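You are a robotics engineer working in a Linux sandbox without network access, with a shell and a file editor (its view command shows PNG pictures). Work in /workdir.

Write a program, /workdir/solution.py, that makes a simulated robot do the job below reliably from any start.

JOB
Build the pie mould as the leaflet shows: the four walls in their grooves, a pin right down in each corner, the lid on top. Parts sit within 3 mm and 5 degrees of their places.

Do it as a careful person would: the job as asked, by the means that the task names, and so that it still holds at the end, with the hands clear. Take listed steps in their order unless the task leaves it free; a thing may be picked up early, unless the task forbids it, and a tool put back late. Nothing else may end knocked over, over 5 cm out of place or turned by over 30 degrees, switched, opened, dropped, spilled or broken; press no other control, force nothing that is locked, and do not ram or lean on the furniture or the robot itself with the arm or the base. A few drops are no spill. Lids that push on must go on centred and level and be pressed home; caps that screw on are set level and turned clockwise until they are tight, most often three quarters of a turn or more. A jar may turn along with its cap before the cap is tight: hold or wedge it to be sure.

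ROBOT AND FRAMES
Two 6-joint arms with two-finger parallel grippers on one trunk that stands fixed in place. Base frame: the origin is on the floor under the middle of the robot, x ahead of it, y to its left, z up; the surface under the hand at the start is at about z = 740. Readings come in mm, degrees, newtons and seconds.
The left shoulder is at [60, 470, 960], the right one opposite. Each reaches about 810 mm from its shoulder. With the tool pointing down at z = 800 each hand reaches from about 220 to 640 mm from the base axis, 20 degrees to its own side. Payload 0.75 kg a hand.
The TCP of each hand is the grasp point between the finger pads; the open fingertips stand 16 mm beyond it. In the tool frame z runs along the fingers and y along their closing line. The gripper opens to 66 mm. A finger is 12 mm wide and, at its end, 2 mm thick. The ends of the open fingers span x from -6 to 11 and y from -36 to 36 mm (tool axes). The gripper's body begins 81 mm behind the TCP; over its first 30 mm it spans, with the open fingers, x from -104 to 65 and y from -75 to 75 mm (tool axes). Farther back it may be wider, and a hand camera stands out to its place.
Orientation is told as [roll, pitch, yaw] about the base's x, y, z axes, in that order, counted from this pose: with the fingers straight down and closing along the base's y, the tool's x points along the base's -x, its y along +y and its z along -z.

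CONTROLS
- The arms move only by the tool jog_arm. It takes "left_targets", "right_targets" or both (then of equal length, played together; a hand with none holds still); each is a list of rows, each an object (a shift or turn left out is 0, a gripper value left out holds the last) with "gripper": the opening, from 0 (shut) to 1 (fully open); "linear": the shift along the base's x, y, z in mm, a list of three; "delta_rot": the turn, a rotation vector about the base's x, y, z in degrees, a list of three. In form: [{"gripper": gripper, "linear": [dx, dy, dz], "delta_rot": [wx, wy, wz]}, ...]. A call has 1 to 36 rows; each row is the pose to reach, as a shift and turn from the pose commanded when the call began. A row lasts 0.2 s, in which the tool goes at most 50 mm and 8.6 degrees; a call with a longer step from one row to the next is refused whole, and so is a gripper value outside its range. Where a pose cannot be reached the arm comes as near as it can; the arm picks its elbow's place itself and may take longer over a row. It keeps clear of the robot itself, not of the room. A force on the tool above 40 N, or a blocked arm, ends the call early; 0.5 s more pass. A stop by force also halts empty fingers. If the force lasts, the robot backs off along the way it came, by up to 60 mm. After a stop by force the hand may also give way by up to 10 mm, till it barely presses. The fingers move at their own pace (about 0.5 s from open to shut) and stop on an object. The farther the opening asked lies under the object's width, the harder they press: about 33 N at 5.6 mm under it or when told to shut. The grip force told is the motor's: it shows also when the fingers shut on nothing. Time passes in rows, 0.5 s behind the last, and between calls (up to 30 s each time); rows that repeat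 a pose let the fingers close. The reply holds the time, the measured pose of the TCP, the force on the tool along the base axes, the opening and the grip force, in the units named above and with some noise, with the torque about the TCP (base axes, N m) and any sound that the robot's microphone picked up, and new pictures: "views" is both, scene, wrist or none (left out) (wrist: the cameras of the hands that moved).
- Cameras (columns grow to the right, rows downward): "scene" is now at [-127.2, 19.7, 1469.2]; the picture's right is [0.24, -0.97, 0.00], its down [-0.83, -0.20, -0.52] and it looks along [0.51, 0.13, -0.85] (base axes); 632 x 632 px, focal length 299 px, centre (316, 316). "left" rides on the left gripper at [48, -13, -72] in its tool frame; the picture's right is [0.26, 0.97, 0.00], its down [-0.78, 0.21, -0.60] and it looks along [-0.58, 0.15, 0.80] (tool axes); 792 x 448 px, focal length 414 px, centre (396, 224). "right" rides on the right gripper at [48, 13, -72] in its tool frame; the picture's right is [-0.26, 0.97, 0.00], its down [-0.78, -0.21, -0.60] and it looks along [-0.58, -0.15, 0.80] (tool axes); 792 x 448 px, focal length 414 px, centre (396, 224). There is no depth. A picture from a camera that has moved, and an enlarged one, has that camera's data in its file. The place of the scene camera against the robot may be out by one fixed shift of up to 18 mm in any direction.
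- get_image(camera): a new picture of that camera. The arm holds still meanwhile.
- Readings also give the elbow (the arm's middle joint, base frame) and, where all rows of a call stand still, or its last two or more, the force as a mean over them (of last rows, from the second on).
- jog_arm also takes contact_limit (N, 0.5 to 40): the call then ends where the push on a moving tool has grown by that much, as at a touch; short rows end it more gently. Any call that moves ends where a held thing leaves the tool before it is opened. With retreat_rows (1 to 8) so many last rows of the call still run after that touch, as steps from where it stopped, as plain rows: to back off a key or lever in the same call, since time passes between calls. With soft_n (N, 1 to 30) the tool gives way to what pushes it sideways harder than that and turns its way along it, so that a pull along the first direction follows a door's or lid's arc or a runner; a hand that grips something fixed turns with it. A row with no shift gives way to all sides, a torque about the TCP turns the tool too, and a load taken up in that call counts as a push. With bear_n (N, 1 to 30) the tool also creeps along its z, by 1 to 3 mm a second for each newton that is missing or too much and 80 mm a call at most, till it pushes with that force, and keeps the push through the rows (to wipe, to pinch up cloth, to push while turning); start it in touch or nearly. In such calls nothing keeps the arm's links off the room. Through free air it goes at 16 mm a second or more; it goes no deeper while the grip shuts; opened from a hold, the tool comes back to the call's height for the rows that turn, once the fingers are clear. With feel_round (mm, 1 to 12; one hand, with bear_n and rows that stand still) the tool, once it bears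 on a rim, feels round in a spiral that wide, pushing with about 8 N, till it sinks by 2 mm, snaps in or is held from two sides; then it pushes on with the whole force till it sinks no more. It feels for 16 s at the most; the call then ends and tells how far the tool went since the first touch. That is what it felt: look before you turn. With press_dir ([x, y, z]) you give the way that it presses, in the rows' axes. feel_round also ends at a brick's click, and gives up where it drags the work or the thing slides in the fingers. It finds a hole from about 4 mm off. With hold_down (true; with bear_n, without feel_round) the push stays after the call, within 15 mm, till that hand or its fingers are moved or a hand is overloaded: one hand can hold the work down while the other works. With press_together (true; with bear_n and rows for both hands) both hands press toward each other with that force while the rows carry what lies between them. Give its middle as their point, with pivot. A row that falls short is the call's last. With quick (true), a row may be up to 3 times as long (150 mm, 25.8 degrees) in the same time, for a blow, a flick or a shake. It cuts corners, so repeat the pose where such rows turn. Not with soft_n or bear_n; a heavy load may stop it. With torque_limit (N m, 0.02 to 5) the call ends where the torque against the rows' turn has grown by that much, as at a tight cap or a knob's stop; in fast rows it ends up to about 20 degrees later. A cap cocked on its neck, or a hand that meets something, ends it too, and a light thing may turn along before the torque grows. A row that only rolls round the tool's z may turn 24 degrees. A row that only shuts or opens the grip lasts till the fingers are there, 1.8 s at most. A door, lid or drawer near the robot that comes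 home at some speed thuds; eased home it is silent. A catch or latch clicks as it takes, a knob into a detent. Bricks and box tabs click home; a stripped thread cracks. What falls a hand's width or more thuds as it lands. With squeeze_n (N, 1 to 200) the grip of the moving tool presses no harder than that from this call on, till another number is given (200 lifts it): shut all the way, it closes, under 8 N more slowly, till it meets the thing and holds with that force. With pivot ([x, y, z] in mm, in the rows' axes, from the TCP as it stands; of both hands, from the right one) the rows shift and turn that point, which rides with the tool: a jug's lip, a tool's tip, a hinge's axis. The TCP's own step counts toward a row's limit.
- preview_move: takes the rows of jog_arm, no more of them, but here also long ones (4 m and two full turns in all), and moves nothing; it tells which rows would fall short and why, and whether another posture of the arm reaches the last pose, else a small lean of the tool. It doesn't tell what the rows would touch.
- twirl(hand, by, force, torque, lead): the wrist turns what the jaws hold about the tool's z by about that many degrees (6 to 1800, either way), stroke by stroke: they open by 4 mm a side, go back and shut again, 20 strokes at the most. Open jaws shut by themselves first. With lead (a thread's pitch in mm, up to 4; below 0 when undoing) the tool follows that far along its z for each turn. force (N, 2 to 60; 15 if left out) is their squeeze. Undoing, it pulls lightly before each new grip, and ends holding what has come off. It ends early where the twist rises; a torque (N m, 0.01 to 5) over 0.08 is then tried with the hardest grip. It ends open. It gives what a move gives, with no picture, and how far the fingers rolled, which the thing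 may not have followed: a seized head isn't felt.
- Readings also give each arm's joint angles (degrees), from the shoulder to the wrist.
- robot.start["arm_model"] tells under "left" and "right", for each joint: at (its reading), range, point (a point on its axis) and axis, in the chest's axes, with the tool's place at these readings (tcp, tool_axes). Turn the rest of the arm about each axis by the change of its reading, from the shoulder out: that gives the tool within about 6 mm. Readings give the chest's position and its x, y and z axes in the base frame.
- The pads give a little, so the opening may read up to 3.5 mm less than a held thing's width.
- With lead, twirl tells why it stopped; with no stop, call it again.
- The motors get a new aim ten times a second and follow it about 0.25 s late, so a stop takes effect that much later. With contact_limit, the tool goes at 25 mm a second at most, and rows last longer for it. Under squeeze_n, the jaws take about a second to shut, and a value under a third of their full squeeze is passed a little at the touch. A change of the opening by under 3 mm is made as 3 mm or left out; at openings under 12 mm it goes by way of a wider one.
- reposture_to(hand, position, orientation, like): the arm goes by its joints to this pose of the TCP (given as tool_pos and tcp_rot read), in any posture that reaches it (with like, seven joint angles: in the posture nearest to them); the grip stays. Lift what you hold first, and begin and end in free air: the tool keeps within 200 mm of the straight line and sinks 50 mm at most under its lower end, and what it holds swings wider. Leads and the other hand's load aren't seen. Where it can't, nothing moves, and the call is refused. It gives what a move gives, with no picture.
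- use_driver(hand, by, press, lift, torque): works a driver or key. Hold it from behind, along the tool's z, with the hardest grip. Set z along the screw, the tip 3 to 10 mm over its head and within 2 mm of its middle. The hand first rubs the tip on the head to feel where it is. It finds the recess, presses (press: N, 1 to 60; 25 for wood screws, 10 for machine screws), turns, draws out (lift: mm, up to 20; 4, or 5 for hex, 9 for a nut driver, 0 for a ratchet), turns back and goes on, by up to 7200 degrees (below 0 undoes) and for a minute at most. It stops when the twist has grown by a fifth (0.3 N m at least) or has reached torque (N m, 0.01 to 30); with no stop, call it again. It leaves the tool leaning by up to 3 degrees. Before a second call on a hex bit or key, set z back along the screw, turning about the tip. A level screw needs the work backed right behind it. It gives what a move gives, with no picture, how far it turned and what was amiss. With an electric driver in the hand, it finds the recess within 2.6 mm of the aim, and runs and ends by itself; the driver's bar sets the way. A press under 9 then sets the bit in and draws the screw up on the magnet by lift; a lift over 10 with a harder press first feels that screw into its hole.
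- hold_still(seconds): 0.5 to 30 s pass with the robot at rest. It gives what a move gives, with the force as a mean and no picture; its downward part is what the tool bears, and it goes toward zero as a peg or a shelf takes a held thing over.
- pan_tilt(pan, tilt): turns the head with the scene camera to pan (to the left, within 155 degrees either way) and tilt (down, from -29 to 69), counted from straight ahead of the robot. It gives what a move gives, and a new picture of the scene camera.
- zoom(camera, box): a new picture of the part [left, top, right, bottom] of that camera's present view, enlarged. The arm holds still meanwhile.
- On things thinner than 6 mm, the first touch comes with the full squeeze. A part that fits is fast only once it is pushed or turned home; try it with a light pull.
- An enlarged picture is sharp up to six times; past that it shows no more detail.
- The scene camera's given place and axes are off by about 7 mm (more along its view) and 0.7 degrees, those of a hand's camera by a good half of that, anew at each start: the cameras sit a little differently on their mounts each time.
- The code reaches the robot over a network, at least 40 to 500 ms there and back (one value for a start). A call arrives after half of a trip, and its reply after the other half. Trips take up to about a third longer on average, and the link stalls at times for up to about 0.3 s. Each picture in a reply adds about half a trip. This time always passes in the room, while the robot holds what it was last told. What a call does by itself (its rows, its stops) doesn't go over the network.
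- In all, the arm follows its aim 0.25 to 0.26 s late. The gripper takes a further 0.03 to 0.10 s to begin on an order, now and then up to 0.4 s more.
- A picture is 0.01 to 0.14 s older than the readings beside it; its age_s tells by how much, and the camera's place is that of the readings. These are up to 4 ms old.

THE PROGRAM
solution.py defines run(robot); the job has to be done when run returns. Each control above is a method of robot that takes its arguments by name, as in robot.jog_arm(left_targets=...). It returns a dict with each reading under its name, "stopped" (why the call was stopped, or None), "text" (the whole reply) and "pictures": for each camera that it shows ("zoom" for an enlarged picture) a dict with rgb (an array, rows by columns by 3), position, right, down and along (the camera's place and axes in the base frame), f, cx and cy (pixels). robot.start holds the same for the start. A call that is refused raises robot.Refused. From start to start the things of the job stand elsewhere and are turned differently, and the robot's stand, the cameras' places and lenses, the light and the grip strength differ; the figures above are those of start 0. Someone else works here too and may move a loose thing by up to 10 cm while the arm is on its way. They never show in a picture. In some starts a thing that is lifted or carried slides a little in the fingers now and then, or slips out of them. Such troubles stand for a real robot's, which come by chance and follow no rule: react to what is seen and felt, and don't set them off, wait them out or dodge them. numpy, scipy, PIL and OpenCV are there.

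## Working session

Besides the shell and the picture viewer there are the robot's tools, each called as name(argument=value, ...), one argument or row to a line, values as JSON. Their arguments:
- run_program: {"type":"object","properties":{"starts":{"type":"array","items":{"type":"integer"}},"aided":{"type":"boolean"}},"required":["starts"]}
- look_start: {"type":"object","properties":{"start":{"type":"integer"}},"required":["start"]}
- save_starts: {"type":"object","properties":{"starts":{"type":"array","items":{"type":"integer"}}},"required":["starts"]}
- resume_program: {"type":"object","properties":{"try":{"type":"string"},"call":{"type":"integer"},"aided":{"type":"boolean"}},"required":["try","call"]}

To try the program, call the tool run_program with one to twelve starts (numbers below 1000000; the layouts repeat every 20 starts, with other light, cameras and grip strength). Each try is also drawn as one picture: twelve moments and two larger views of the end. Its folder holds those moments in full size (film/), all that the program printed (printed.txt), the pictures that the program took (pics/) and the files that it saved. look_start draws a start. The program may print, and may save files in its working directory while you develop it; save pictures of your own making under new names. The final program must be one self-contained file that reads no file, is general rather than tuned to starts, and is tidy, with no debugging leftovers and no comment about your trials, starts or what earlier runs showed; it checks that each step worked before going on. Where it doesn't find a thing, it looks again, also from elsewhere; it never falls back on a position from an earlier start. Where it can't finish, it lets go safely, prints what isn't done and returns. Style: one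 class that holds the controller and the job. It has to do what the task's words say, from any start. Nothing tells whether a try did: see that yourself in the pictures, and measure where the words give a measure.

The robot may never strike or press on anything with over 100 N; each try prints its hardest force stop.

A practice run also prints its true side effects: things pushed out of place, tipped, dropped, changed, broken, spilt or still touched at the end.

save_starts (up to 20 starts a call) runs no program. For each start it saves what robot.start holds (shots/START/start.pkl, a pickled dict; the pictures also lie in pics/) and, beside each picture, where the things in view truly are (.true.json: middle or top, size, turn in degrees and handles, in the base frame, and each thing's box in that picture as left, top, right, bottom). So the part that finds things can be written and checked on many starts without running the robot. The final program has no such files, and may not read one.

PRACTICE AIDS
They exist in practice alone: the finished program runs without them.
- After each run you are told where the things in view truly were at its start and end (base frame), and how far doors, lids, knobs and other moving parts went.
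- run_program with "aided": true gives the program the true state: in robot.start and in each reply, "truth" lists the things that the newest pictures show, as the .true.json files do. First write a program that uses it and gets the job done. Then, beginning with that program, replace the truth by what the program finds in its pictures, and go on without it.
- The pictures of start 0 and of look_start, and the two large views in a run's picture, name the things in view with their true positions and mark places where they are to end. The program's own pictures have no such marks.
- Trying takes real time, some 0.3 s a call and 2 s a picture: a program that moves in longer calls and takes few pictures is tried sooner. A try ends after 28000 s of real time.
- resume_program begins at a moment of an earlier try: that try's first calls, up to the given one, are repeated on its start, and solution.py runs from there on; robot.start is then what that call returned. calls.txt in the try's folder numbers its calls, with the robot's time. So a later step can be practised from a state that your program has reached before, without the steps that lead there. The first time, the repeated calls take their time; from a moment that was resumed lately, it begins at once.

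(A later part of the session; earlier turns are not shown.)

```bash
                              for i, k in enumerate(totals.argmin(1)) if apart[i] and totals[i, k] < limit]

        def meeting(giver, first, taker, second, station):
            apart = np.inf if kind == 'lid' else min(
                clearance(mine, first.T, theirs, second.T)
                for mine in (finger_model(first.width), palm_model(giver))
                for theirs in (finger_model(second.width), palm_model(taker)))
            if apart < 7:
                return np.inf
            return 30 / apart + sum(self.crowding(hand, station @ grasp.T, grasp.gap, things[hand])
                                    for hand, grasp in ((giver, first), (taker, second)))

        _, best = cheapest(pairs, meeting, patience=300)
        if best:
            giver, first, taker, second, station = best
            return [Record(hand=giver, grasp=first, station=station,
                           tools=[self.frame(part) @ first.T, station @ first.T]),
                    Record(hand=taker, grasp=second)]

    def stations(self, part):
        """Poses (fee, pose) at which a part can change hands: the lid on the board, others aloft."""
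        shape = self.shape(part)
        if part == 'lid':
            things = self.obstacles('left', part, other_arm=False)[1:]
            places = [pose((x, y, 0), (0, 0, turn)) for x in range(-150, 80, 20)
                      for y in range(-260, 261, 40) for turn in range(0, 360, 30)]
            return [(0, T) for T in places
                    if np.all(np.abs(carry(T, shape.corners)[:, :2] + (31, 0)) < (175, 350))
                    and all(clearance(shape, raised(T, 1), *thing) > 0.9
                            and clearance(LID_MARGIN, T, *thing) > 0 for thing in things)]
        x, y = (self.frame('left base') + self.frame('right base'))[:2, 3] / 2
        return [(abs(aside) / 100 + tilt / 80, pose((x + ahead, y + aside, 166 + tilt / 2), (0, 0, turn))
                 @ spin(1, tilt) @ spin(2, roll) @ pose(-shape.centre))
                for ahead in (230, 300, 370) for aside in (-60, 0, 60) for turn in range(0, 360, 30)
                for tilt in (0, 40, 80) for roll in (range(0, 360, 45) if tilt else (0,))]

    def watch(self, hand, part=None, tools=()):
        """Parks a hand where its camera sees the mould, clear of the other at these tool poses."""
        worker = OTHER[hand]
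        postures = [self.solve(worker, raised(T, height)) for T in tools for height in (0, 70)]
        busy = [body for q in postures for body in self.arm_bodies(worker, q)]
        target, options = self.frame('base')[:3, 3] + 50 * UP, []
        for distance, aside, tilt in itertools.product(
                (300, 370, 440, 520, 620), range(-60, 61, 15), (-15, 0, 10, 20)):
            T = viewpoint(hand, target, distance, 90 * HANDS[hand] + aside, tilt)
            q = self.solve(hand, T)
            options.append((strain(q) / 2 + distance / 100 + (aside / 35) ** 2 + abs(tilt - 15) / 15
                            + min(1, norm(q - self.q[hand]) / 10), T))
        things = self.obstacles(hand, other_arm=False)

        def surcharge(T):
            q = self.solve(hand, T)
            room = min(self.room(hand, q, things), 2 * self.room(hand, q, self.arm_bodies(worker)))
            apart = self.room(hand, q, busy) if busy else 200
            if room < 30 or apart < 35:
                return np.inf
            if not part:
                return 150 / apart
            corners, eye = self.shape(part).corners, (T @ MOUNTS[hand])[:3, 3]
            foot = carry(raised(self.seat(part), RISE[PARTS[part].kind]), corners[corners[:, 2] < 20])
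            return 150 / apart + 4 * np.any([hidden(shape, carry(inv(at), eye), carry(inv(at), foot))
                                             for shape, at in busy[-8:-4]], 0).mean()

        _, choice = cheapest(options, surcharge)
        if not choice:
            raise RuntimeError(f'the {hand} hand finds no place to watch from')
        if norm(self.solve(hand, choice[0]) - self.q[hand]) > 4:
            self.travel(hand, choice[0])
        self.grip(hand, OPEN)

    # ------------------------------------------------------------ handling a part

    def reach(self, hand, part, grasp):
        """Looks at a part from close by and brings the open fingers round it."""
        aloft, planned = self.holder(part), self.frame(part)

        def tool(back):
            T = self.frame(part) @ grasp.T
            return pose(back * way_out(T, aloft)) @ T

        self.grip(hand, OPEN)
        obstacles = self.obstacles(hand)
        stand_off = next((back for back in (45, 65, 90)
                          if self.room(hand, self.solve(hand, tool(back)), obstacles) > 8), 120)
        self.travel(hand, tool(stand_off))
        if not self.locate(part):
            self.travel(hand, tool(stand_off - 15) @ pose((0, 0, -70)))
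            self.require(part)
            self.travel(hand, tool(stand_off))
        if np.abs(carry(planned - self.frame(part), self.shape(part).corners)).max() > 14:
            raise RuntimeError(f'the {part} has moved')
        self.grip(hand, grasp.gap)
        self.slide(hand, tool(25), 8)
        shallow = grasp.depth < 6 and not aloft
        self.slide(hand, tool(-shallow), free=not shallow)
        self.settle(hand, tool(-shallow), PAD, (1.6, 1.6, 0.8 * grasp.depth), free=not shallow)

    def pick(self, hand, part, grasp):
        """Takes a part from where it rests, or from the other hand."""
        giver = self.holder(part)
        self.reach(hand, part, grasp)
        self.grip(hand, 0)
        if not max(EMPTY, grasp.width - 8) < self.gap[hand] < grasp.width + 5:
            self.grip(hand, grasp.gap)
            raise RuntimeError(f'the fingers missed the {part}')
        centred = inv(self.frame(hand)) @ self.frame(part)
        centred[1, 3] -= carry(centred @ grasp.T, PAD)[1]
        self.attach(part, hand, (1, 0.4, 1, 2, 1, 1), self.frame(hand) @ centred)
        if giver:
            self.grip(giver, self.gap[giver] + 20)
            self.slide(giver, self.frame(giver) @ pose((0, 0, -50)), 10)
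        else:
            self.slide(hand, raised(self.frame(hand), 30), 7, free=False)
            self.back_off(hand)

    def fetch(self, part):
        """Gets a part into the hand that can set it in."""
        for _ in range(4):
            first, *second = self.plan(part)
            if not self.holder(part):
                self.watch(OTHER[first.hand], None if second else part, first.tools)
                self.pick(first.hand, part, first.grasp)
            if not second:
                return
            if part == 'lid':
                self.insert(part, first.station)
                self.require(part)
            else:
                self.require(part)
                self.travel(first.hand, first.station @ inv(self.frame(part)) @ self.frame(first.hand))
                self.require(part)
                self.pick(second[0].hand, part, second[0].grasp)
        raise RuntimeError(f'the {part} only goes from hand to hand')

    def mouth(self, part):
        """How far the hole for a pin lies off its place, as the short wall stands now."""
        wall = part.split()[1] + ' short wall'
        self.locate(wall)
        holes = carry(self.frame(wall), [(0, -40, 72), (0, 40, 72)]) - self.seat(part)[:3, 3]
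        return min(holes * (1, 1, 0), key=norm)

    def insert(self, part, seat):
        """Lines a held part up over a seat, lowers it, and lets go."""
        hand, kind = self.holder(part), PARTS[part].kind
        things, rise, out = self.obstacles(hand, part, other_arm=False), RISE[kind], self.outward(part)
        grasp = inv(self.frame(part)) @ self.frame(hand)
        _, choice = cheapest(
            [way for turn in TURNS[kind] for way in self.seatings(hand, part, grasp, seat @ spin(2, turn))],
            lambda goal, _: self.crowding(hand, raised(goal, 3) @ grasp, self.gap[hand] + 12, things))
        if not choice:
            raise RuntimeError(f'the {part} cannot be set in with this grip')
        goal, last = choice

        def tool(height, shift=0):
            return pose(height * UP + shift) @ goal @ inv(self.frame(part)) @ self.frame(hand)

        def line_up(height, shift=0, free=True):
            foot = (inv(self.frame(hand)) @ self.frame(part))[:3, 3]
            self.settle(hand, tool(height, shift), foot, free=free)

        self.watch(OTHER[hand], part, [tool(0)])
        mouth = self.mouth(part) if kind == 'pin' else np.zeros(3)
        self.travel(hand, tool(rise + 22, mouth + 18 * out))
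        self.require(part)
        if out.any():
            line_up(rise + 10, 10 * out)
        for _ in range(4):
            line_up(rise + 8, mouth)
            self.require(part)
            if norm((self.frame(part) - pose(mouth) @ goal)[:2, 3]) < 1.4:
                break
        self.slide(hand, tool(rise - 6, mouth), 2, free=False)
        for height in (rise - 12, 19, -2) if kind == 'pin' else (-2,):
            self.slide(hand, tool(height, mouth * (norm(mouth) < 2)), 3, free=False)
        if kind == 'lid':
            line_up(0, free=False)
        self.rest(hand)
        down = tool(0)
        self.attach(part, 'kit', (1,) * 6)
        self.grip(hand, self.gap[hand] + 12)
        if norm(turn_of(inv(goal) @ seat)[:2]) > 1:
            self.slide(hand, last, 1.5, free=False)
            self.attach(part, 'kit', (1, 1, 2, 1, 1, 1), seat)
        self.withdraw(hand, down, out)

    def withdraw(self, hand, down, lean):
        """Lifts the loosened fingers off; first one of them stands a wall up that leans that way."""
        for nudge in (5, 3) if lean.any() else ():
            self.slide(hand, pose(-nudge * lean) @ down, 1.5)
        self.slide(hand, raised(self.frame(hand), 35), 6)

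    def straighten(self, part):
        """Stands up a wall that leans in its groove."""
        kind, at = PARTS[part].kind, self.frame(part)
        seat = min((self.seat(part) @ spin(2, turn) for turn in TURNS[kind]), key=lambda T: norm(T - at))
        things = {hand: self.obstacles(hand, part, other_arm=False) for hand in HANDS}
        _, choice = cheapest(
            [(grasp.cost + self.effort(hand, seat @ grasp.T, raised(at @ grasp.T, 45)), hand, grasp)
             for hand in HANDS for grasp in grasps(kind) if grasp.family],
            lambda hand, grasp: self.access(hand, part, grasp, things[hand])
            + self.crowding(hand, seat @ grasp.T, 24, things[hand]))
        if not choice:
            raise RuntimeError(f'no hand reaches the leaning {part}')
        hand, grasp = choice
        self.watch(OTHER[hand], part, [seat @ grasp.T])
        self.reach(hand, part, grasp)
        self.grip(hand, 14)
        self.withdraw(hand, seat @ grasp.T, seat[:3, 0] * np.sign(seat[:3, 0] @ at[:3, 2]))
        self.attach(part, 'kit', (1,) * 6, seat)

    def set_down(self, part):
        """Lowers a held part, as it is, onto a free spot of the board and lets go."""
        hand, middle = self.holder(part), self.middle(part)
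        bodies = self.arm_bodies(hand)[:2] + [(self.shape(part), self.frame(part))]
        lowest = min(carry(T, shape.corners)[:, 2].min() for shape, T in bodies)
        tools = [pose((x - middle[0], y - middle[1], 30 - lowest)) @ self.frame(hand)
                 for x in range(-140, 81, 40) for y in range(-280, 281, 40)]
        obstacles = self.obstacles(hand)
        _, choice = cheapest(
            [(self.effort(hand, T, raised(T, -30)) + norm(T - self.frame(hand)) / 200, T) for T in tools],
            lambda T: 300 / max(1e-9, self.room(hand, self.solve(hand, T), obstacles) - 15))
        if not choice:
            raise RuntimeError(f'there is no place to put the {part} down')
        self.travel(hand, choice[0])
        self.slide(hand, raised(choice[0], -30), 4, free=False)
        self.attach(part, 'kit', (1,) * 6)
        self.lost.add(part)
        self.grip(hand, self.gap[hand] + 20)
        self.slide(hand, pose(50 * way_out(choice[0], False)) @ self.frame(hand), 7)

    # ------------------------------------------------------------ setbacks

    def back_off(self, hand, least=0):
        """Draws a hand up, or else back, till it and what it holds are free of things."""
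        for step in range(5):
            obstacles, here = self.obstacles(hand), self.frame(hand)
            if step >= least and self.room(hand, self.q[hand], obstacles) > 4:
                return
            ways = [raised(here, 25), here @ pose((0, 0, -25))]
            if self.room(hand, self.q[hand], self.arm_bodies(OTHER[hand])) < 15:
                ways.reverse()
            self.slide(hand, min(ways, key=lambda T: self.effort(hand, T) == np.inf), 7, free=False)

    def recover(self, part):
        """After a setback: notes whether the part has left the fingers, and frees both hands."""
        for hand in HANDS:
            self.rest(hand)
        holder = self.holder(part)
        if not holder or self.gap[holder] < EMPTY:
            self.attach(part, 'kit', (1,) * 6)
            self.lost.add(part)
        for hand in sorted(HANDS, key=lambda hand: hand == holder):
            self.back_off(hand, least=2 * (hand == holder and part in self.lost))

    def search(self, part):
        """Looks for a lost part with the head and a hand, from one place after another."""
        target = self.middle(part) * (1, 1, 0)
        near, far = sorted(HANDS, key=lambda hand: norm(self.frame(hand + ' base')[:3, 3] - target))
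        for hand, distance, anyhow, reach in ((near, 300, False, 150), (near, 280, True, 75),
                                              (far, 380, False, 300), (near, 380, True, 150)):
            self.watch(OTHER[hand])
            obstacles, scene = self.obstacles(hand), self.frame('scene camera')[:3, 3]

            def surcharge(T):
                q = self.solve(hand, T)
                if self.room(hand, q, obstacles) < 50:
                    return np.inf
                ground = target + 60 * np.array(list(itertools.product((-1, 0, 1), (-1, 0, 1), (0,))))
                return 5 * np.any([hidden(shape, carry(inv(at), scene), carry(inv(at), ground))
                                   for shape, at in self.arm_bodies(hand, q)], 0).mean()

            places = [viewpoint(hand, target, distance, heading, tilt)
                      for heading in range(0, 360, 20) for tilt in (-50, -35, -20, 0, 15)]
            _, choice = cheapest([(self.effort(hand, T) + 4 * (T @ MOUNTS[hand])[2, 2]
                                   + self.random.random(), T) for T in places], surcharge)
            if choice:
                self.travel(hand, choice[0])
                self.grip(hand, OPEN)
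            views = [self.take('scene', target, max(0.7, reach / 250)), self.take(hand)]
            for view in views:
                self.fit([view], self.landmarks())
            self.scan(views, part, anyhow, reach)
            if part not in self.lost:
                return self.review([other for other in self.known(part) if not self.fast(other)], views)
        raise RuntimeError(f'the {part} is not to be found')

    # ------------------------------------------------------------ the job

    def misfit(self, part, height):
        """How far a part's point at that height is from its place, sideways and up; its tilt and skew."""
        off = inv(self.seat(part)) @ self.frame(part)
        miss = carry(off, height * UP) - height * UP
        if part in self.lost or self.holder(part):
            return np.full(4, np.inf)
        return np.array([norm(miss[:2]), abs(miss[2]), np.arccos(min(1, off[2, 2])) / RAD,
                         abs(off[0, 1]) / RAD])

    def seated(self, part):
        """Whether the part was in its place when it was last seen."""
        height, limits = {'pin': (70, (3, 2, 6, np.inf)), 'lid': (20, (2.3, 2, 3, 3))}.get(
            PARTS[part].kind, (36, (2.8, 2, 4, 3)))
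        return all(self.misfit(part, height) < limits)

    def grooved(self, part):
        """Whether the part is a wall that stands in its groove, upright or not."""
        return PARTS[part].kind in WALLS and all(self.misfit(part, 0) < (4, 2.5, 15, 4))

    def fast(self, part):
        """Whether the part is a pin that is right down, or a wall that such a pin holds."""
        return any(self.seated(pin) and part.split()[0] in pin.split() and (part == pin or self.grooved(part))
                   for pin in PARTS if PARTS[pin].kind == 'pin')

    def next_part(self):
        """A part in hand, or a lost one, or else the first in the leaflet that needs work."""
        wanting = [part for part in PARTS if not self.seated(part) and not (
            self.grooved(part) and (self.fast(part) or self.nudges[part] >= 3))]
        return min(wanting, key=lambda part: (not self.holder(part), part not in self.lost), default=None)

    def work_on(self, part):
        if part in self.lost:
            return self.search(part)
        if self.holder(part) and self.tries[part] % 5 == 0:
            return self.set_down(part)
        if self.grooved(part):
            self.nudges[part] += 1
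            self.straighten(part)
        else:
            self.fetch(part)
            self.insert(part, self.seat(part))
        self.require(part)
        loose = [wall for wall in self.known(part) if self.grooved(wall) and not self.fast(wall)]
        self.review(['base', *loose], self.look('base', 0.55))

    def assemble(self):
        self.find_kit()
        for hand in HANDS:
            self.take_command(hand)
        for hand in HANDS:
            self.watch(OTHER[hand])
            self.calibrate(hand)
        upset = None
        while upset or self.next_part():
            part = upset or self.next_part()
            self.tries[part] += 1
            if self.tries[part] > 24:
                raise RuntimeError(f'the {part} will not go into its place')
            try:
                if upset:
                    upset = None
                    self.recover(part)
                else:
                    self.work_on(part)
            except (RuntimeError, self.robot.Refused) as setback:
                print(f'Setback: {setback}.')
                upset = part

    def clear_hands(self):
        """Puts down what is still held and parks both hands away from the mould."""
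        for part in filter(self.holder, PARTS):
            self.set_down(part)
        for hand in self.aim:
            self.back_off(hand)
            self.watch(hand)

    def build(self):
        for stage in (self.assemble, self.clear_hands):
            try:
                stage()
            except (RuntimeError, self.robot.Refused) as failure:
                print(f'Stopped: {failure}.')
        undone = [part for part in PARTS if not self.seated(part)]
        print('Not in place: ' + ', '.join(undone) + '.' if undone else 'The mould is built.')
E
sed -i "s/raise LookupError('the kit/raise RuntimeError('the kit/" src/b_est.py
python3 - <<'E'
import sys; sys.path.insert(0,'/workdir/dev')
from sub import sub
sub('t_plan.py',
("""    def look(s,p): return []
""","""    def look(s,*p): return []
    def review(s,*p): pass
"""),
("""f"{l.hand[0].upper()} {desc(l.grasp.T)} e{min(s.solve(l.hand,T)[2] for T in l.tools):.0f}"+(f" lean{np.degrees(np.arcsin(abs(l.tools[1][2,1]))):.0f}" if abs(l.tools[1][2,1])>.02 else '') for l in L)""",
"""f"{l.hand[0].upper()} {desc(l.grasp.T)} w{l.grasp.width}"+(f" e{min(s.solve(l.hand,T)[2] for T in l.tools):.0f}"+(f" lean{np.degrees(np.arcsin(abs(l.tools[1][2,1]))):.0f}" if abs(l.tools[1][2,1])>.02 else '') if hasattr(l,'tools') else '') for l in L)"""),
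("np.arccos(-z[2])","np.arccos(np.clip(-z[2],-1,1))"),
("Fake(Record(start=d))","Fake(Record(start=d,Refused=KeyboardInterrupt))"),
("    def take_command(s,h): pass","    def take_command(s,h): s.aim[h]=s.q[h]"))
E
export OMP_NUM_THREADS=1; python3 - <<'E'
from lib import *
import pickle
for h in HANDS:
    q=np.array([20,30,60,25,50,-70.]); T=links(h,q)[-1]; print(joints_for(h,T), joints_for(h,np.array([T,T,T]))[1], joints_for(h,np.array([T,T])).shape, strain(q), strain(np.array([q,q*3])))
for k in ('long','short','pin','lid'):
    t=time.time(); G=grasps(k); print(k,len(G),sum(g.family is not None for g in G),sum(g.spare for g in G),time.time()-t, sorted({g.family[0] for g in G if g.family}))
for g in grasps('long'):
    if g.width==36 and g.cost>8: print(carry(g.T,PAD),g.T[:3,2],g.T[:3,1],g.back)
E
```

```text
[ 20.  30.  60.  25.  50. -70.] [ 20.  30.  60.  25.  50. -70.] (2, 6) 0.0 [ 0. inf]
[ 20.  30.  60.  25.  50. -70.] [ 20.  30.  60.  25.  50. -70.] (2, 6) 0.0 [ 0. inf]
long 810 728 134 0.09293699264526367 [-60, -50, -40, -30, -20, -10, 0, 10, 20, 30, 40, 50, 60]
short 592 432 128 0.08729004859924316 [-21, -14, -7, 0, 7, 14]
pin 1632 1008 336 0.10163640975952148 [3, 6]
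lid 672 672 0 0.04060864448547363 [0, 15, 30, 45, 60, 75, 90, 105, 120, 135, 150, 165]
[  1.93 -90.7   18.  ] [-0.64 -0.77  0.  ] [-0. -0. -1.] [ 69.27 -16.67  18.  ]
[ -1.93 -90.7   18.  ] [ 0.64 -0.77  0.  ] [0. 0. 1.] [-69.27 -16.67  18.  ]
[  1.93 -90.7   18.  ] [-0.64 -0.77  0.  ] [ 0. -0.  1.] [ 63.14 -11.53  18.  ]
[ -1.93 -90.7   18.  ] [ 0.64 -0.77  0.  ] [-0. -0. -1.] [-63.14 -11.53  18.  ]
[ 1.93 90.7  18.  ] [-0.64  0.77  0.  ] [ 0.  0. -1.] [63.14 11.53 18.  ]
[-1.93 90.7  18.  ] [0.64 0.77 0.  ] [-0. -0.  1.] [-63.14  11.53  18.  ]
[ 1.93 90.7  18.  ] [-0.64  0.77  0.  ] [-0. -0.  1.] [69.27 16.67 18.  ]
[-1.93 90.7  18.  ] [0.64 0.77 0.  ] [ 0. -0. -1.] [-69.27  16.67  18.  ]
```

```bash
cd /workdir; ls; ls dev dev/src; wc -l dev/src/*.py; cat dev/src/a_geo.py
```

```text
dev
pics
runs
shots
solution.py
start0
dev:
an3.pkl
an3.py
an3b.py
an3c.py
ba1.py
ba2.py
ba_G.pkl
ba_init.pkl
chk.py
fing.py
fing0.pkl
fing2.py
kin.py
lib.py
mk.py
mont.py
rep.py
sag.py
src
src_012
src_013
sub.py
t_dbg.py
t_drift.py
t_fing.py
t_fr.py
t_mv.py
t_mv2.py
t_mv3.py
t_ov.py
t_plan.py
t_sag.py
t_sag2.py
t_slide.py
t_time.py
tr.sh
tv.py
vis0.py
x1.py
x2.py
x3.py
x4.py
x5.py
x_common.py
x_j.py

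dev/src:
a_geo.py
b_est.py
c_move.py
d_job.py
y_dbg.py
z_run.py
  421 dev/src/a_geo.py
  487 dev/src/b_est.py
  177 dev/src/c_move.py
  485 dev/src/d_job.py
  159 dev/src/y_dbg.py
    4 dev/src/z_run.py
 1733 total
"""Builds the pie mould: long walls, short walls, a pin in each corner, the lid.

Places are reckoned in the kit's frame (mm, degrees; origin on the board under the middle of
the mould's base, z up, y along the long grooves). One Kalman filter holds where the robot
stands, the errors of its joints and cameras, and the pose of every part; it is fed by fitting
the edges of simple models to the pictures. Grasps and routes are planned against the same
models, and every move is made in joint space with the joints' sag and friction allowed for.
"""
import functools
import itertools
from collections import Counter
from types import SimpleNamespace as Record

import cv2
import numpy as np
from scipy.spatial import ConvexHull
from scipy.spatial.transform import Rotation

inv = np.linalg.inv
norm = np.linalg.norm
RAD = np.pi / 180


# ---------------------------------------------------------------- rigid poses

def pose(shift=(0, 0, 0), turn=(0, 0, 0)):
    """4 x 4 pose from a shift and a rotation vector."""
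    T = np.eye(4)
    T[:3, :3] = cv2.Rodrigues(np.array(turn, float) * RAD)[0]
    T[:3, 3] = shift
    return T


def spin(axis, angle):
    return pose(turn=np.eye(3)[axis] * angle)


def turn_of(T):
    return Rotation.from_matrix(T[:3, :3]).as_rotvec(degrees=True)


def carry(T, points):
    return np.asarray(points) @ T[:3, :3].T + T[:3, 3]


def blend(A, B, share):
    """The pose that share of the straight way from A to B."""
    step = inv(A) @ B
    return A @ pose(step[:3, 3] * share, turn_of(step) * share)


def twists(points, axes):
    """Motion (shift at the origin, turn) for one degree about each of these lines."""
    return np.r_[np.cross(points, axes).T, np.transpose(axes)] * RAD


# ---------------------------------------------------------------- the arms

HANDS = {'left': -1, 'right': 1}
OTHER = {'left': 'right', 'right': 'left'}
UPPER_ARM, FOREARM, WRIST_TO_TCP = np.array([59.55, 0, 300]), 300.0, 199.7
LOWEST = np.array([-168, -100, 19, -168, 7, -168])
HIGHEST = np.array([168, 69, 170, 168, 121, 168])
FRICTION = np.array([0.31, 0.73, 0.33, 0.21, 0.11, 0.26])  # half the dead band, degrees
SOFTNESS = np.array([0, 0.14, 0.14, 0.55, 0.4, 0])         # sag, degrees per N m
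OPEN, EMPTY = 66.0, 0.8                                    # openings of the fingers
TOOL_DOWN = spin(1, 180)
PAD = np.array([4.0, 0, 10])                               # middle of the grip, tool frame
MOUNTS = {'left': pose((48.3, -12.75, -71.2), (-31.177, -23.949, 72.444)),
          'right': pose((48.24, 12.79, -71.6), (-25.679, -33.342, 100.795))}


def links(hand, q):
    """Frames at the six joints and at the TCP, relative to the shoulder."""
    side = HANDS[hand]
    waist = spin(2, side * q[0])
    shoulder = waist @ spin(1, q[1])
    elbow = shoulder @ pose(UPPER_ARM, (0, q[2], 0))
    roll = elbow @ pose((0, 0, FOREARM), (0, 0, side * q[3]))
    pitch = roll @ spin(1, q[4])
    twist = pitch @ spin(2, side * q[5])
    return np.array([waist, shoulder, elbow, roll, pitch, twist,
                     twist @ pose((0, 0, WRIST_TO_TCP))])


def joint_lines(hand, frames):
    """A point on each joint's axis, and that axis."""
    signs = np.array([HANDS[hand], 1, 1, HANDS[hand], 1, HANDS[hand]])
    return frames[:6, :3, 3], frames[range(6), :3, [2, 1, 1, 2, 1, 2]] * signs[:, None]


def joints_for(hand, T, bend=1):
    """Joint angles for TCP poses relative to the shoulder; a straight arm where it is too far."""
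    x, y, z = (T[..., :3, 3] - T[..., :3, 2] * WRIST_TO_TCP).T
    upper, crank = norm(UPPER_ARM), np.arctan2(UPPER_ARM[0], UPPER_ARM[2])
    span = np.clip(np.sqrt(x * x + y * y + z * z), 20, upper + FOREARM - 1e-6)
    heading = np.arctan2(y, x)
    shoulder = (np.arctan2(np.hypot(x, y), z) - crank
                - np.arccos((upper ** 2 + span ** 2 - FOREARM ** 2) / (2 * upper * span)))
    elbow = np.arccos((span ** 2 - upper ** 2 - FOREARM ** 2) / (2 * upper * FOREARM)) + crank
    c, s, cp, sp = np.cos(heading), np.sin(heading), np.cos(shoulder + elbow), np.sin(shoulder + elbow)
    M = T[..., :3, :3].swapaxes(-1, -2) @ np.array([(c * cp, s * cp, -sp), (-s, c, 0 * c),
                                                    (c * sp, s * sp, cp)]).T
    side = HANDS[hand]
    return np.array([side * heading, shoulder, elbow,
                     side * np.arctan2(bend * M[..., 2, 1], bend * M[..., 2, 0]),
                     bend * np.arccos(np.clip(M[..., 2, 2], -1, 1)),
                     side * np.arctan2(bend * M[..., 1, 2], -bend * M[..., 0, 2])]).T / RAD


def sag(hand, q):
    """How far the joints hang from their command under the arm's own weight."""
    frames = links(hand, q)
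    points, axes = joint_lines(hand, frames)
    weights = [(points[2] / 2, 8, 1), ((points[2] + points[3]) / 2, 7, 2),
               (points[3] + 90 * frames[6, :3, 2], 9, 5)]
    torque = sum((np.cross(at - points, (0, 0, -newtons)) * axes).sum(1) * (np.arange(6) <= last)
                 for at, newtons, last in weights)
    return SOFTNESS * torque / 1000


def strain(q):
    """Cost of postures: grows near the joints' stops, a straight elbow or a straight wrist."""
    room = np.minimum(q - LOWEST, HIGHEST - q) / (20, 5, 25, 30, 25, 15)
    return np.where(room < 0, np.inf, np.maximum(1 - room, 0) ** 2) @ (2, 3, 6, 2, 4, 1)


def tool_axes(heading, tilt, roll):
    """A tool that points down, tilted up toward the heading, and rolled about itself."""
    return spin(2, heading) @ spin(1, -tilt) @ TOOL_DOWN @ spin(2, roll)


# ---------------------------------------------------------------- models of things

def loop(outline):
    return np.stack([outline, np.roll(outline, -1, 0)], 1)


def circle(y, z, radius, count=20):
    angle = np.arange(count) * 2 * np.pi / count
    return np.c_[radius * np.cos(angle), y + radius * np.sin(angle), np.full(count, z)]


def loft(near, far):
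    """A convex piece between two outlines."""
    near, far = np.array(near, float), np.array(far, float)
    return Record(corners=np.r_[near, far], tubes=[],
                  edges=np.r_[loop(near), loop(far), np.stack([near, far], 1)])


def prism(outline, sweep):
    return loft(outline, np.add(outline, sweep))


def rectangle(xs, ys, z):
    return [(xs[0], ys[0], z), (xs[1], ys[0], z), (xs[1], ys[1], z), (xs[0], ys[1], z)]


def box(xs, ys, zs):
    return loft(rectangle(xs, ys, zs[0]), rectangle(xs, ys, zs[1]))


def tube(y, radius, zs, rings):
    """An upright cylinder; rings are the (height, radius) of its visible circles."""
    return Record(corners=np.r_[circle(y, zs[0], radius, 12), circle(y, zs[1], radius, 12)],
                  tubes=[(y, radius, zs)],
                  edges=np.reshape([loop(circle(y, z, r * 1.008)) for z, r in rings], (-1, 2, 3)))


def model(pieces, grow=-0.15, probes=True):
    """Edges for the cameras, and bounding planes and probe points for clearances."""
    planes = [np.unique(ConvexHull(p.corners).equations.round(6), axis=0) for p in pieces]
    most = max(map(len, planes))
    planes = np.array([np.resize(p, (most, 4)) for p in planes]) - (0, 0, 0, grow)
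    corners = np.concatenate([p.corners for p in pieces])
    lines = np.concatenate([np.stack(np.split(p.corners, 2), 1)[::3] if p.tubes else p.edges
                            for p in pieces])
    points = [np.linspace(a, b, 2 + int(norm(b - a) / max(8, 3 * grow))) for a, b in lines]
    centre = (corners.min(0) + corners.max(0)) / 2
    return Record(edges=np.concatenate([p.edges for p in pieces]), planes=planes, grow=grow,
                  tubes=[t for p in pieces for t in p.tubes], corners=corners, centre=centre,
                  points=np.unique(np.concatenate(points).round(1), axis=0) if probes else None,
                  radius=norm(corners - centre, axis=1).max() + grow)


RACKS = [(-105, 235), (-165, 235), (-45, 295), (-45, 173)]


def board_pieces():
    """The board with the pin block and the wall racks."""
    return [box((-200.7, 138), (-344.8, 344.8), (-9.2, 0)),
            box((-177.3, -153.1), (-325.8, -150.1), (0, 30.3)),
            *(box((x + 3.9 * side, x + 10 * side), (y - 25, y + 25), (0, 14))
              for x, y in RACKS for side in (-1, 1))]


def base_pieces():
    """The mould's base plate with the rails of its grooves."""
    plate = box((-53.2, 53.2), (-103.35, 103.35), (0, 2.9))
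    plate.edges = plate.edges[4:8]
    pieces, rail = [plate], [(1.8, 4), (5.8, 4), (5.8, 14), (3.8, 14), (1.8, 11)]
    for a, b in itertools.product((-1, 1), repeat=2):
        pieces += [prism([(40 * a + b * u, -76, z) for u, z in rail], (0, 152, 0)),
                   prism([(-27, 90 * a + b * u, z) for u, z in rail], (54, 0, 0)),
                   prism([(40 * a - 5, b * (94.3 + u), z) for u, z in rail], (10, 0, 0))]
    return pieces


def wall_pieces(half, knuckle_zs, chamfer):
    end = half - 6.2
    outline = [(-end, 0), (end, 0), (end, 72 - chamfer), (end - chamfer, 72),
               (chamfer - end, 72), (-end, 72 - chamfer)]
    rings = [(knuckle_zs[0], 5.5), (knuckle_zs[1], 5.5), (knuckle_zs[1], 4.1)]
    return [prism([(-1.55, y, z) for y, z in outline], (3.1, 0, 0)),
            tube(-half, 5.5, knuckle_zs, rings), tube(half, 5.5, knuckle_zs, rings)]


def lid_pieces():
    def octagon(x, y, cut, z):
        half = [(x, y - cut), (x - cut, y), (cut - x, y), (-x, y - cut)]
        return [(s * a, s * b, z) for s in (1, -1) for a, b in half]

    plug = prism(octagon(36, 86, 9, 0), (0, 0, 8))
    plug.edges = plug.edges[:0]
    return [prism(octagon(42.7, 92.8, 18.7, 8), (0, 0, 9)), plug,
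            tube(0, 7.6, (17, 28.3), [(17, 7.6)]),
            tube(0, 13.7, (28.3, 40.5), [(28.3, 13.7), (40.5, 13.7)])]


def pin_pieces():
    return [tube(0, 2, (4, 65), []), tube(0, 0.6, (0, 2), [(0.5, 0.5)]),
            tube(0, 6.4, (65, 80), [(65, 6.4), (80, 6.4)])]


PIECES = {'long': wall_pieces(90, (0, 36), 2), 'short': wall_pieces(40, (36.5, 72), 0.01),
          'pin': pin_pieces(), 'lid': lid_pieces(), 'base': base_pieces()}
MODELS = {kind: model(pieces, probes=kind != 'base') for kind, pieces in PIECES.items()}
KIT = model(board_pieces(), probes=False)
LID_MARGIN = model([box((-53, 53), (-103, 103), (2, 40))])
ROOM = model([box((-1200, 1200), (-1200, 1200), (-200, -12)),          # the table
              box((240, 1200), (-1200, 1200), (-12, 600))],            # the leaflet and beyond
             probes=False)
COLUMN = model([tube(0, 85, (-220, 45), [])], probes=False)
UPPER = model([box((-30, 30), (-35, 35), (0, 320)), box((0, 85), (-35, 35), (275, 325))], 5)
FORE = model([box((-25, 25), (-30, 30), (0, 325))], 5)


@functools.lru_cache(None)
def palm_model(hand):
    """The gripper's body: rail, motor, wrist, bracket and camera."""
    y = MOUNTS[hand][1, 3]
    return model([box((-30, 25), (-75, 75), (-111, -81)), box((-32, 32), (-35, 35), (-200, -111)),
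                  box((-104, -30), (-23, 23), (-140, -84)),
                  box((34, 65), (y - 16, y + 16), (-105, -62))], 4)


@functools.lru_cache(None)
def finger_model(gap):
    pieces = []
    for side in (-1, 1):
        tip, waist, root = [rectangle(xs, side * (gap / 2 + np.array(ys)), z) for xs, ys, z in (
            ((-1.1, 8.9), (0.2, 2), 16), ((-15.1, 17), (4, 19), -24), ((-28, 33), (4, 28), -50))]
        pieces += [loft(tip, waist), loft(waist, root), prism(root, (0, 0, -31))]
    return model(pieces, 0.5)


def fingertip_outline():
    """The edges that the open fingers show to their own camera."""
    edges = []
    for side in (-1, 1):
        x_near, x_far, y = 8.92, -1.06, OPEN / 2 + 0.23
        edges += [np.array(line) * (1, side, 1) for line in (
            [(x_near, y, 16), (x_far, y, 16)], [(x_far, y, 16), (-15, y + 3.76, -24)],
            [(x_near, y + 1.78, 16), (14, y + 12.46, -9)])]
    return Record(edges=np.array(edges), tubes=[])


FINGERTIPS = fingertip_outline()

# in the leaflet's order: kind, where the kit keeps it, where it belongs on the base
PARTS = {name: Record(kind=kind, home=pose((*home, 0)), seat=pose(seat, (0, 0, turn)))
         for name, kind, home, seat, turn in (
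             ('base', 'base', (0, 0), (0, 0, 0), 0),
             ('far long wall', 'long', RACKS[0], (40, 0, 4), 0),
             ('near long wall', 'long', RACKS[1], (-40, 0, 4), 0),
             ('left short wall', 'short', RACKS[2], (0, 90, 4), 90),
             ('right short wall', 'short', RACKS[3], (0, -90, 4), 90),
             ('far left pin', 'pin', (-165.5, -170), (40, 90, 11), 0),
             ('near right pin', 'pin', (-165.5, -305.5), (-40, -90, 11), 0),
             ('near left pin', 'pin', (-165.5, -215.2), (-40, 90, 11), 0),
             ('far right pin', 'pin', (-165.5, -260.3), (40, -90, 11), 0),
             ('lid', 'lid', (-70, -235), (0, 0, 68.3), 0))}


def clearance(a, pose_a, b, pose_b):
    """A lower bound for the distance between two models; below zero where they overlap."""
    M = inv(pose_b) @ pose_a
    coarse = (b.planes @ np.append(carry(M, a.centre), 1)).max(1) - a.radius
    if coarse.min() > 40:
        return coarse.min()
    least = np.inf
    for probe, planes, T in ((a, b.planes[coarse <= 40], M), (b, a.planes, inv(M))):
        if probe.points is not None:
            depth = planes[..., :3] @ carry(T, probe.points).T + planes[..., 3:]
            least = min(least, depth.max(1).min() - probe.grow)
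    return least


def hidden(shape, eye, points):
    """Which points the model hides from the eye (all in the model's frame)."""
    rays = points - eye
    share = np.clip(rays @ (shape.centre - eye) / (rays * rays).sum(1), 0, 1)
    near = norm(eye + share[:, None] * rays - shape.centre, axis=1) < shape.radius
    height = shape.planes @ np.append(eye, 1)
    outside = height.max(1) > 0
    if near.any() and outside.any():
        slope = shape.planes[outside, :, :3] @ rays[near].T
        crossing = -height[outside, :, None] / np.where(slope == 0, 1e-12, slope)
        enter = np.where(slope < 0, crossing, 0).max(1)
        leave = np.where(slope >= 0, crossing, 1).min(1)
        near[near] = (np.maximum(enter, 0) < np.minimum(leave, 1)).any(0)
        return near
    return np.zeros(len(points), bool)


def outline(shape, eye):
    """The model's edges, with the sides of its cylinders as the eye sees them."""
    lines = [shape.edges]
    for y, radius, zs in shape.tubes:
        toward = np.arctan2(eye[1] - y, eye[0])
        aside = np.arccos(min(1, radius / np.hypot(eye[0], eye[1] - y)))
        lines += [[[(radius * np.cos(a), y + radius * np.sin(a), z) for z in zs]]
                  for a in (toward - aside, toward + aside)]
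    return np.concatenate(lines)


# ---------------------------------------------------------------- edges in pictures

BINS, BORDER = 12, 128


def make_view(camera, picture):
    tones = cv2.GaussianBlur(2 * np.sqrt(picture['rgb'].astype(np.float32) + 12), (0, 0), 0.8)
    return Record(camera=camera, f=picture['f'], centre=np.array([picture['cx'], picture['cy']]),
                  size=np.array(tones.shape[1::-1]), maps=None,
                  gx=cv2.Scharr(tones, -1, 1, 0) / 32, gy=cv2.Scharr(tones, -1, 0, 1) / 32)


def pixels(view, points):
    return view.centre + view.f * points[..., :2] / np.maximum(points[..., 2:], 1)


def image_normals(view, points, directions):
    along = pixels(view, points + 0.05 * directions) - pixels(view, points)
    return along[:, ::-1] * (-1, 1) / (norm(along, axis=1)[:, None] + 1e-12)


def spread_along(view, lines, step, margin):
    """Points, step pixels apart, on those stretches of the lines (camera frame) in view."""
    low, high = view.centre + margin, view.size - view.centre + margin
    sides = np.array([(view.f, 0, low[0]), (-view.f, 0, high[0]),
                      (0, view.f, low[1]), (0, -view.f, high[1])])
    a, b = lines[:, 0] @ sides.T, lines[:, 1] @ sides.T
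    cut = a / np.where(a == b, 1e-12, a - b)
    first = np.where(a < 0, np.where(b < 0, 2, cut), 0).max(1)
    last = np.where(b < 0, cut, 1).min(1, initial=1)
    run = lines[:, 1] - lines[:, 0]
    length = norm(pixels(view, lines[:, 0] + last[:, None] * run)
                  - pixels(view, lines[:, 0] + first[:, None] * run), axis=1)
    count = np.where(last > first, length / step + np.arange(len(lines)) * 0.618 % 1, 0).astype(int)
    line = np.repeat(np.arange(len(lines)), count)
    rank = np.arange(len(line)) - (np.cumsum(count) - count)[line]
    share = first[line] + (rank + 0.5) / count[line] * (last - first)[line]
    return lines[line, 0] + share[:, None] * run[line], run[line] / norm(run[line], axis=1)[:, None]


def edge_peaks(view, spots, normals, reach=12):
    """Offsets and strengths of the like-directed edges along each spot's normal."""
    tangents = normals[:, ::-1] * (1, -1)
    offsets = np.arange(-reach, reach + 1)
    gx = gy = 0
    for aside in (-1.5, 0, 1.5):
        at = ((spots + aside * tangents - 0.5)[:, None]
              + offsets[:, None] * normals[:, None]).astype(np.float32)
        gx = gx + cv2.remap(view.gx, at, None, cv2.INTER_LINEAR) / 3
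        gy = gy + cv2.remap(view.gy, at, None, cv2.INTER_LINEAR) / 3
    across, along = [norm(gx * d[:, 0, None, None] + gy * d[:, 1, None, None], axis=2)
                     for d in (normals, tangents)]
    before, here, after = across[:, :-2], across[:, 1:-1], across[:, 2:]
    peak = (here > before) & (here >= after)
    power = np.maximum(here - 2 * along[:, 1:-1], 0) ** 2
    fine = 0.5 * (before - after) / np.minimum(before - 2 * here + after, -1e-6)
    return offsets[1:-1] + peak * fine, peak * power / (power + 0.25)


def edge_maps(view):
    """Half-size maps, one for each direction, of how much edge there is beyond the clutter."""
    if view.maps is None:
        xx, xy, yy = [(a * b).sum(2) for a, b in
                      ((view.gx, view.gx), (view.gx, view.gy), (view.gy, view.gy))]
        maps = []
        for angle in np.arange(BINS) * np.pi / BINS:
            c, s = float(np.cos(angle)), float(np.sin(angle))
            across = np.abs(c * c * xx + 2 * c * s * xy + s * s * yy)
            power = np.maximum(np.sqrt(across) - 2 * np.sqrt(np.abs(xx + yy - across)), 0) ** 2
            half = cv2.resize(power / (power + 0.5), (view.size // 2).tolist(), interpolation=cv2.INTER_AREA)
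            maps.append(cv2.GaussianBlur(half, (0, 0), 0.75)
                        - 0.7 * cv2.GaussianBlur(half, (0, 0), 3.75))
        view.maps = np.pad(maps, ((0, 0), (BORDER, BORDER), (BORDER, BORDER)))
    return view.maps


def best_shift(view, spots, normals, radius):
    """The shift, within the radius, that lays the spots best on edges, and its merit."""
    r = int(radius // 2)
    windows = np.lib.stride_tricks.sliding_window_view(edge_maps(view), (2 * r + 1,) * 2, (1, 2))
    bins = np.round(np.arctan2(normals[:, 1], normals[:, 0]) * BINS / np.pi).astype(int) % BINS
    cell = np.clip(spots // 2, r - BORDER, view.size // 2 + BORDER - r - 1).astype(int) + BORDER - r
    merit = windows[bins, cell[:, 1], cell[:, 0]].sum(0)
    row, column = np.unravel_index(merit.argmax(), merit.shape)
    return merit.max(), 2.0 * np.array([column - r, row - r])
```

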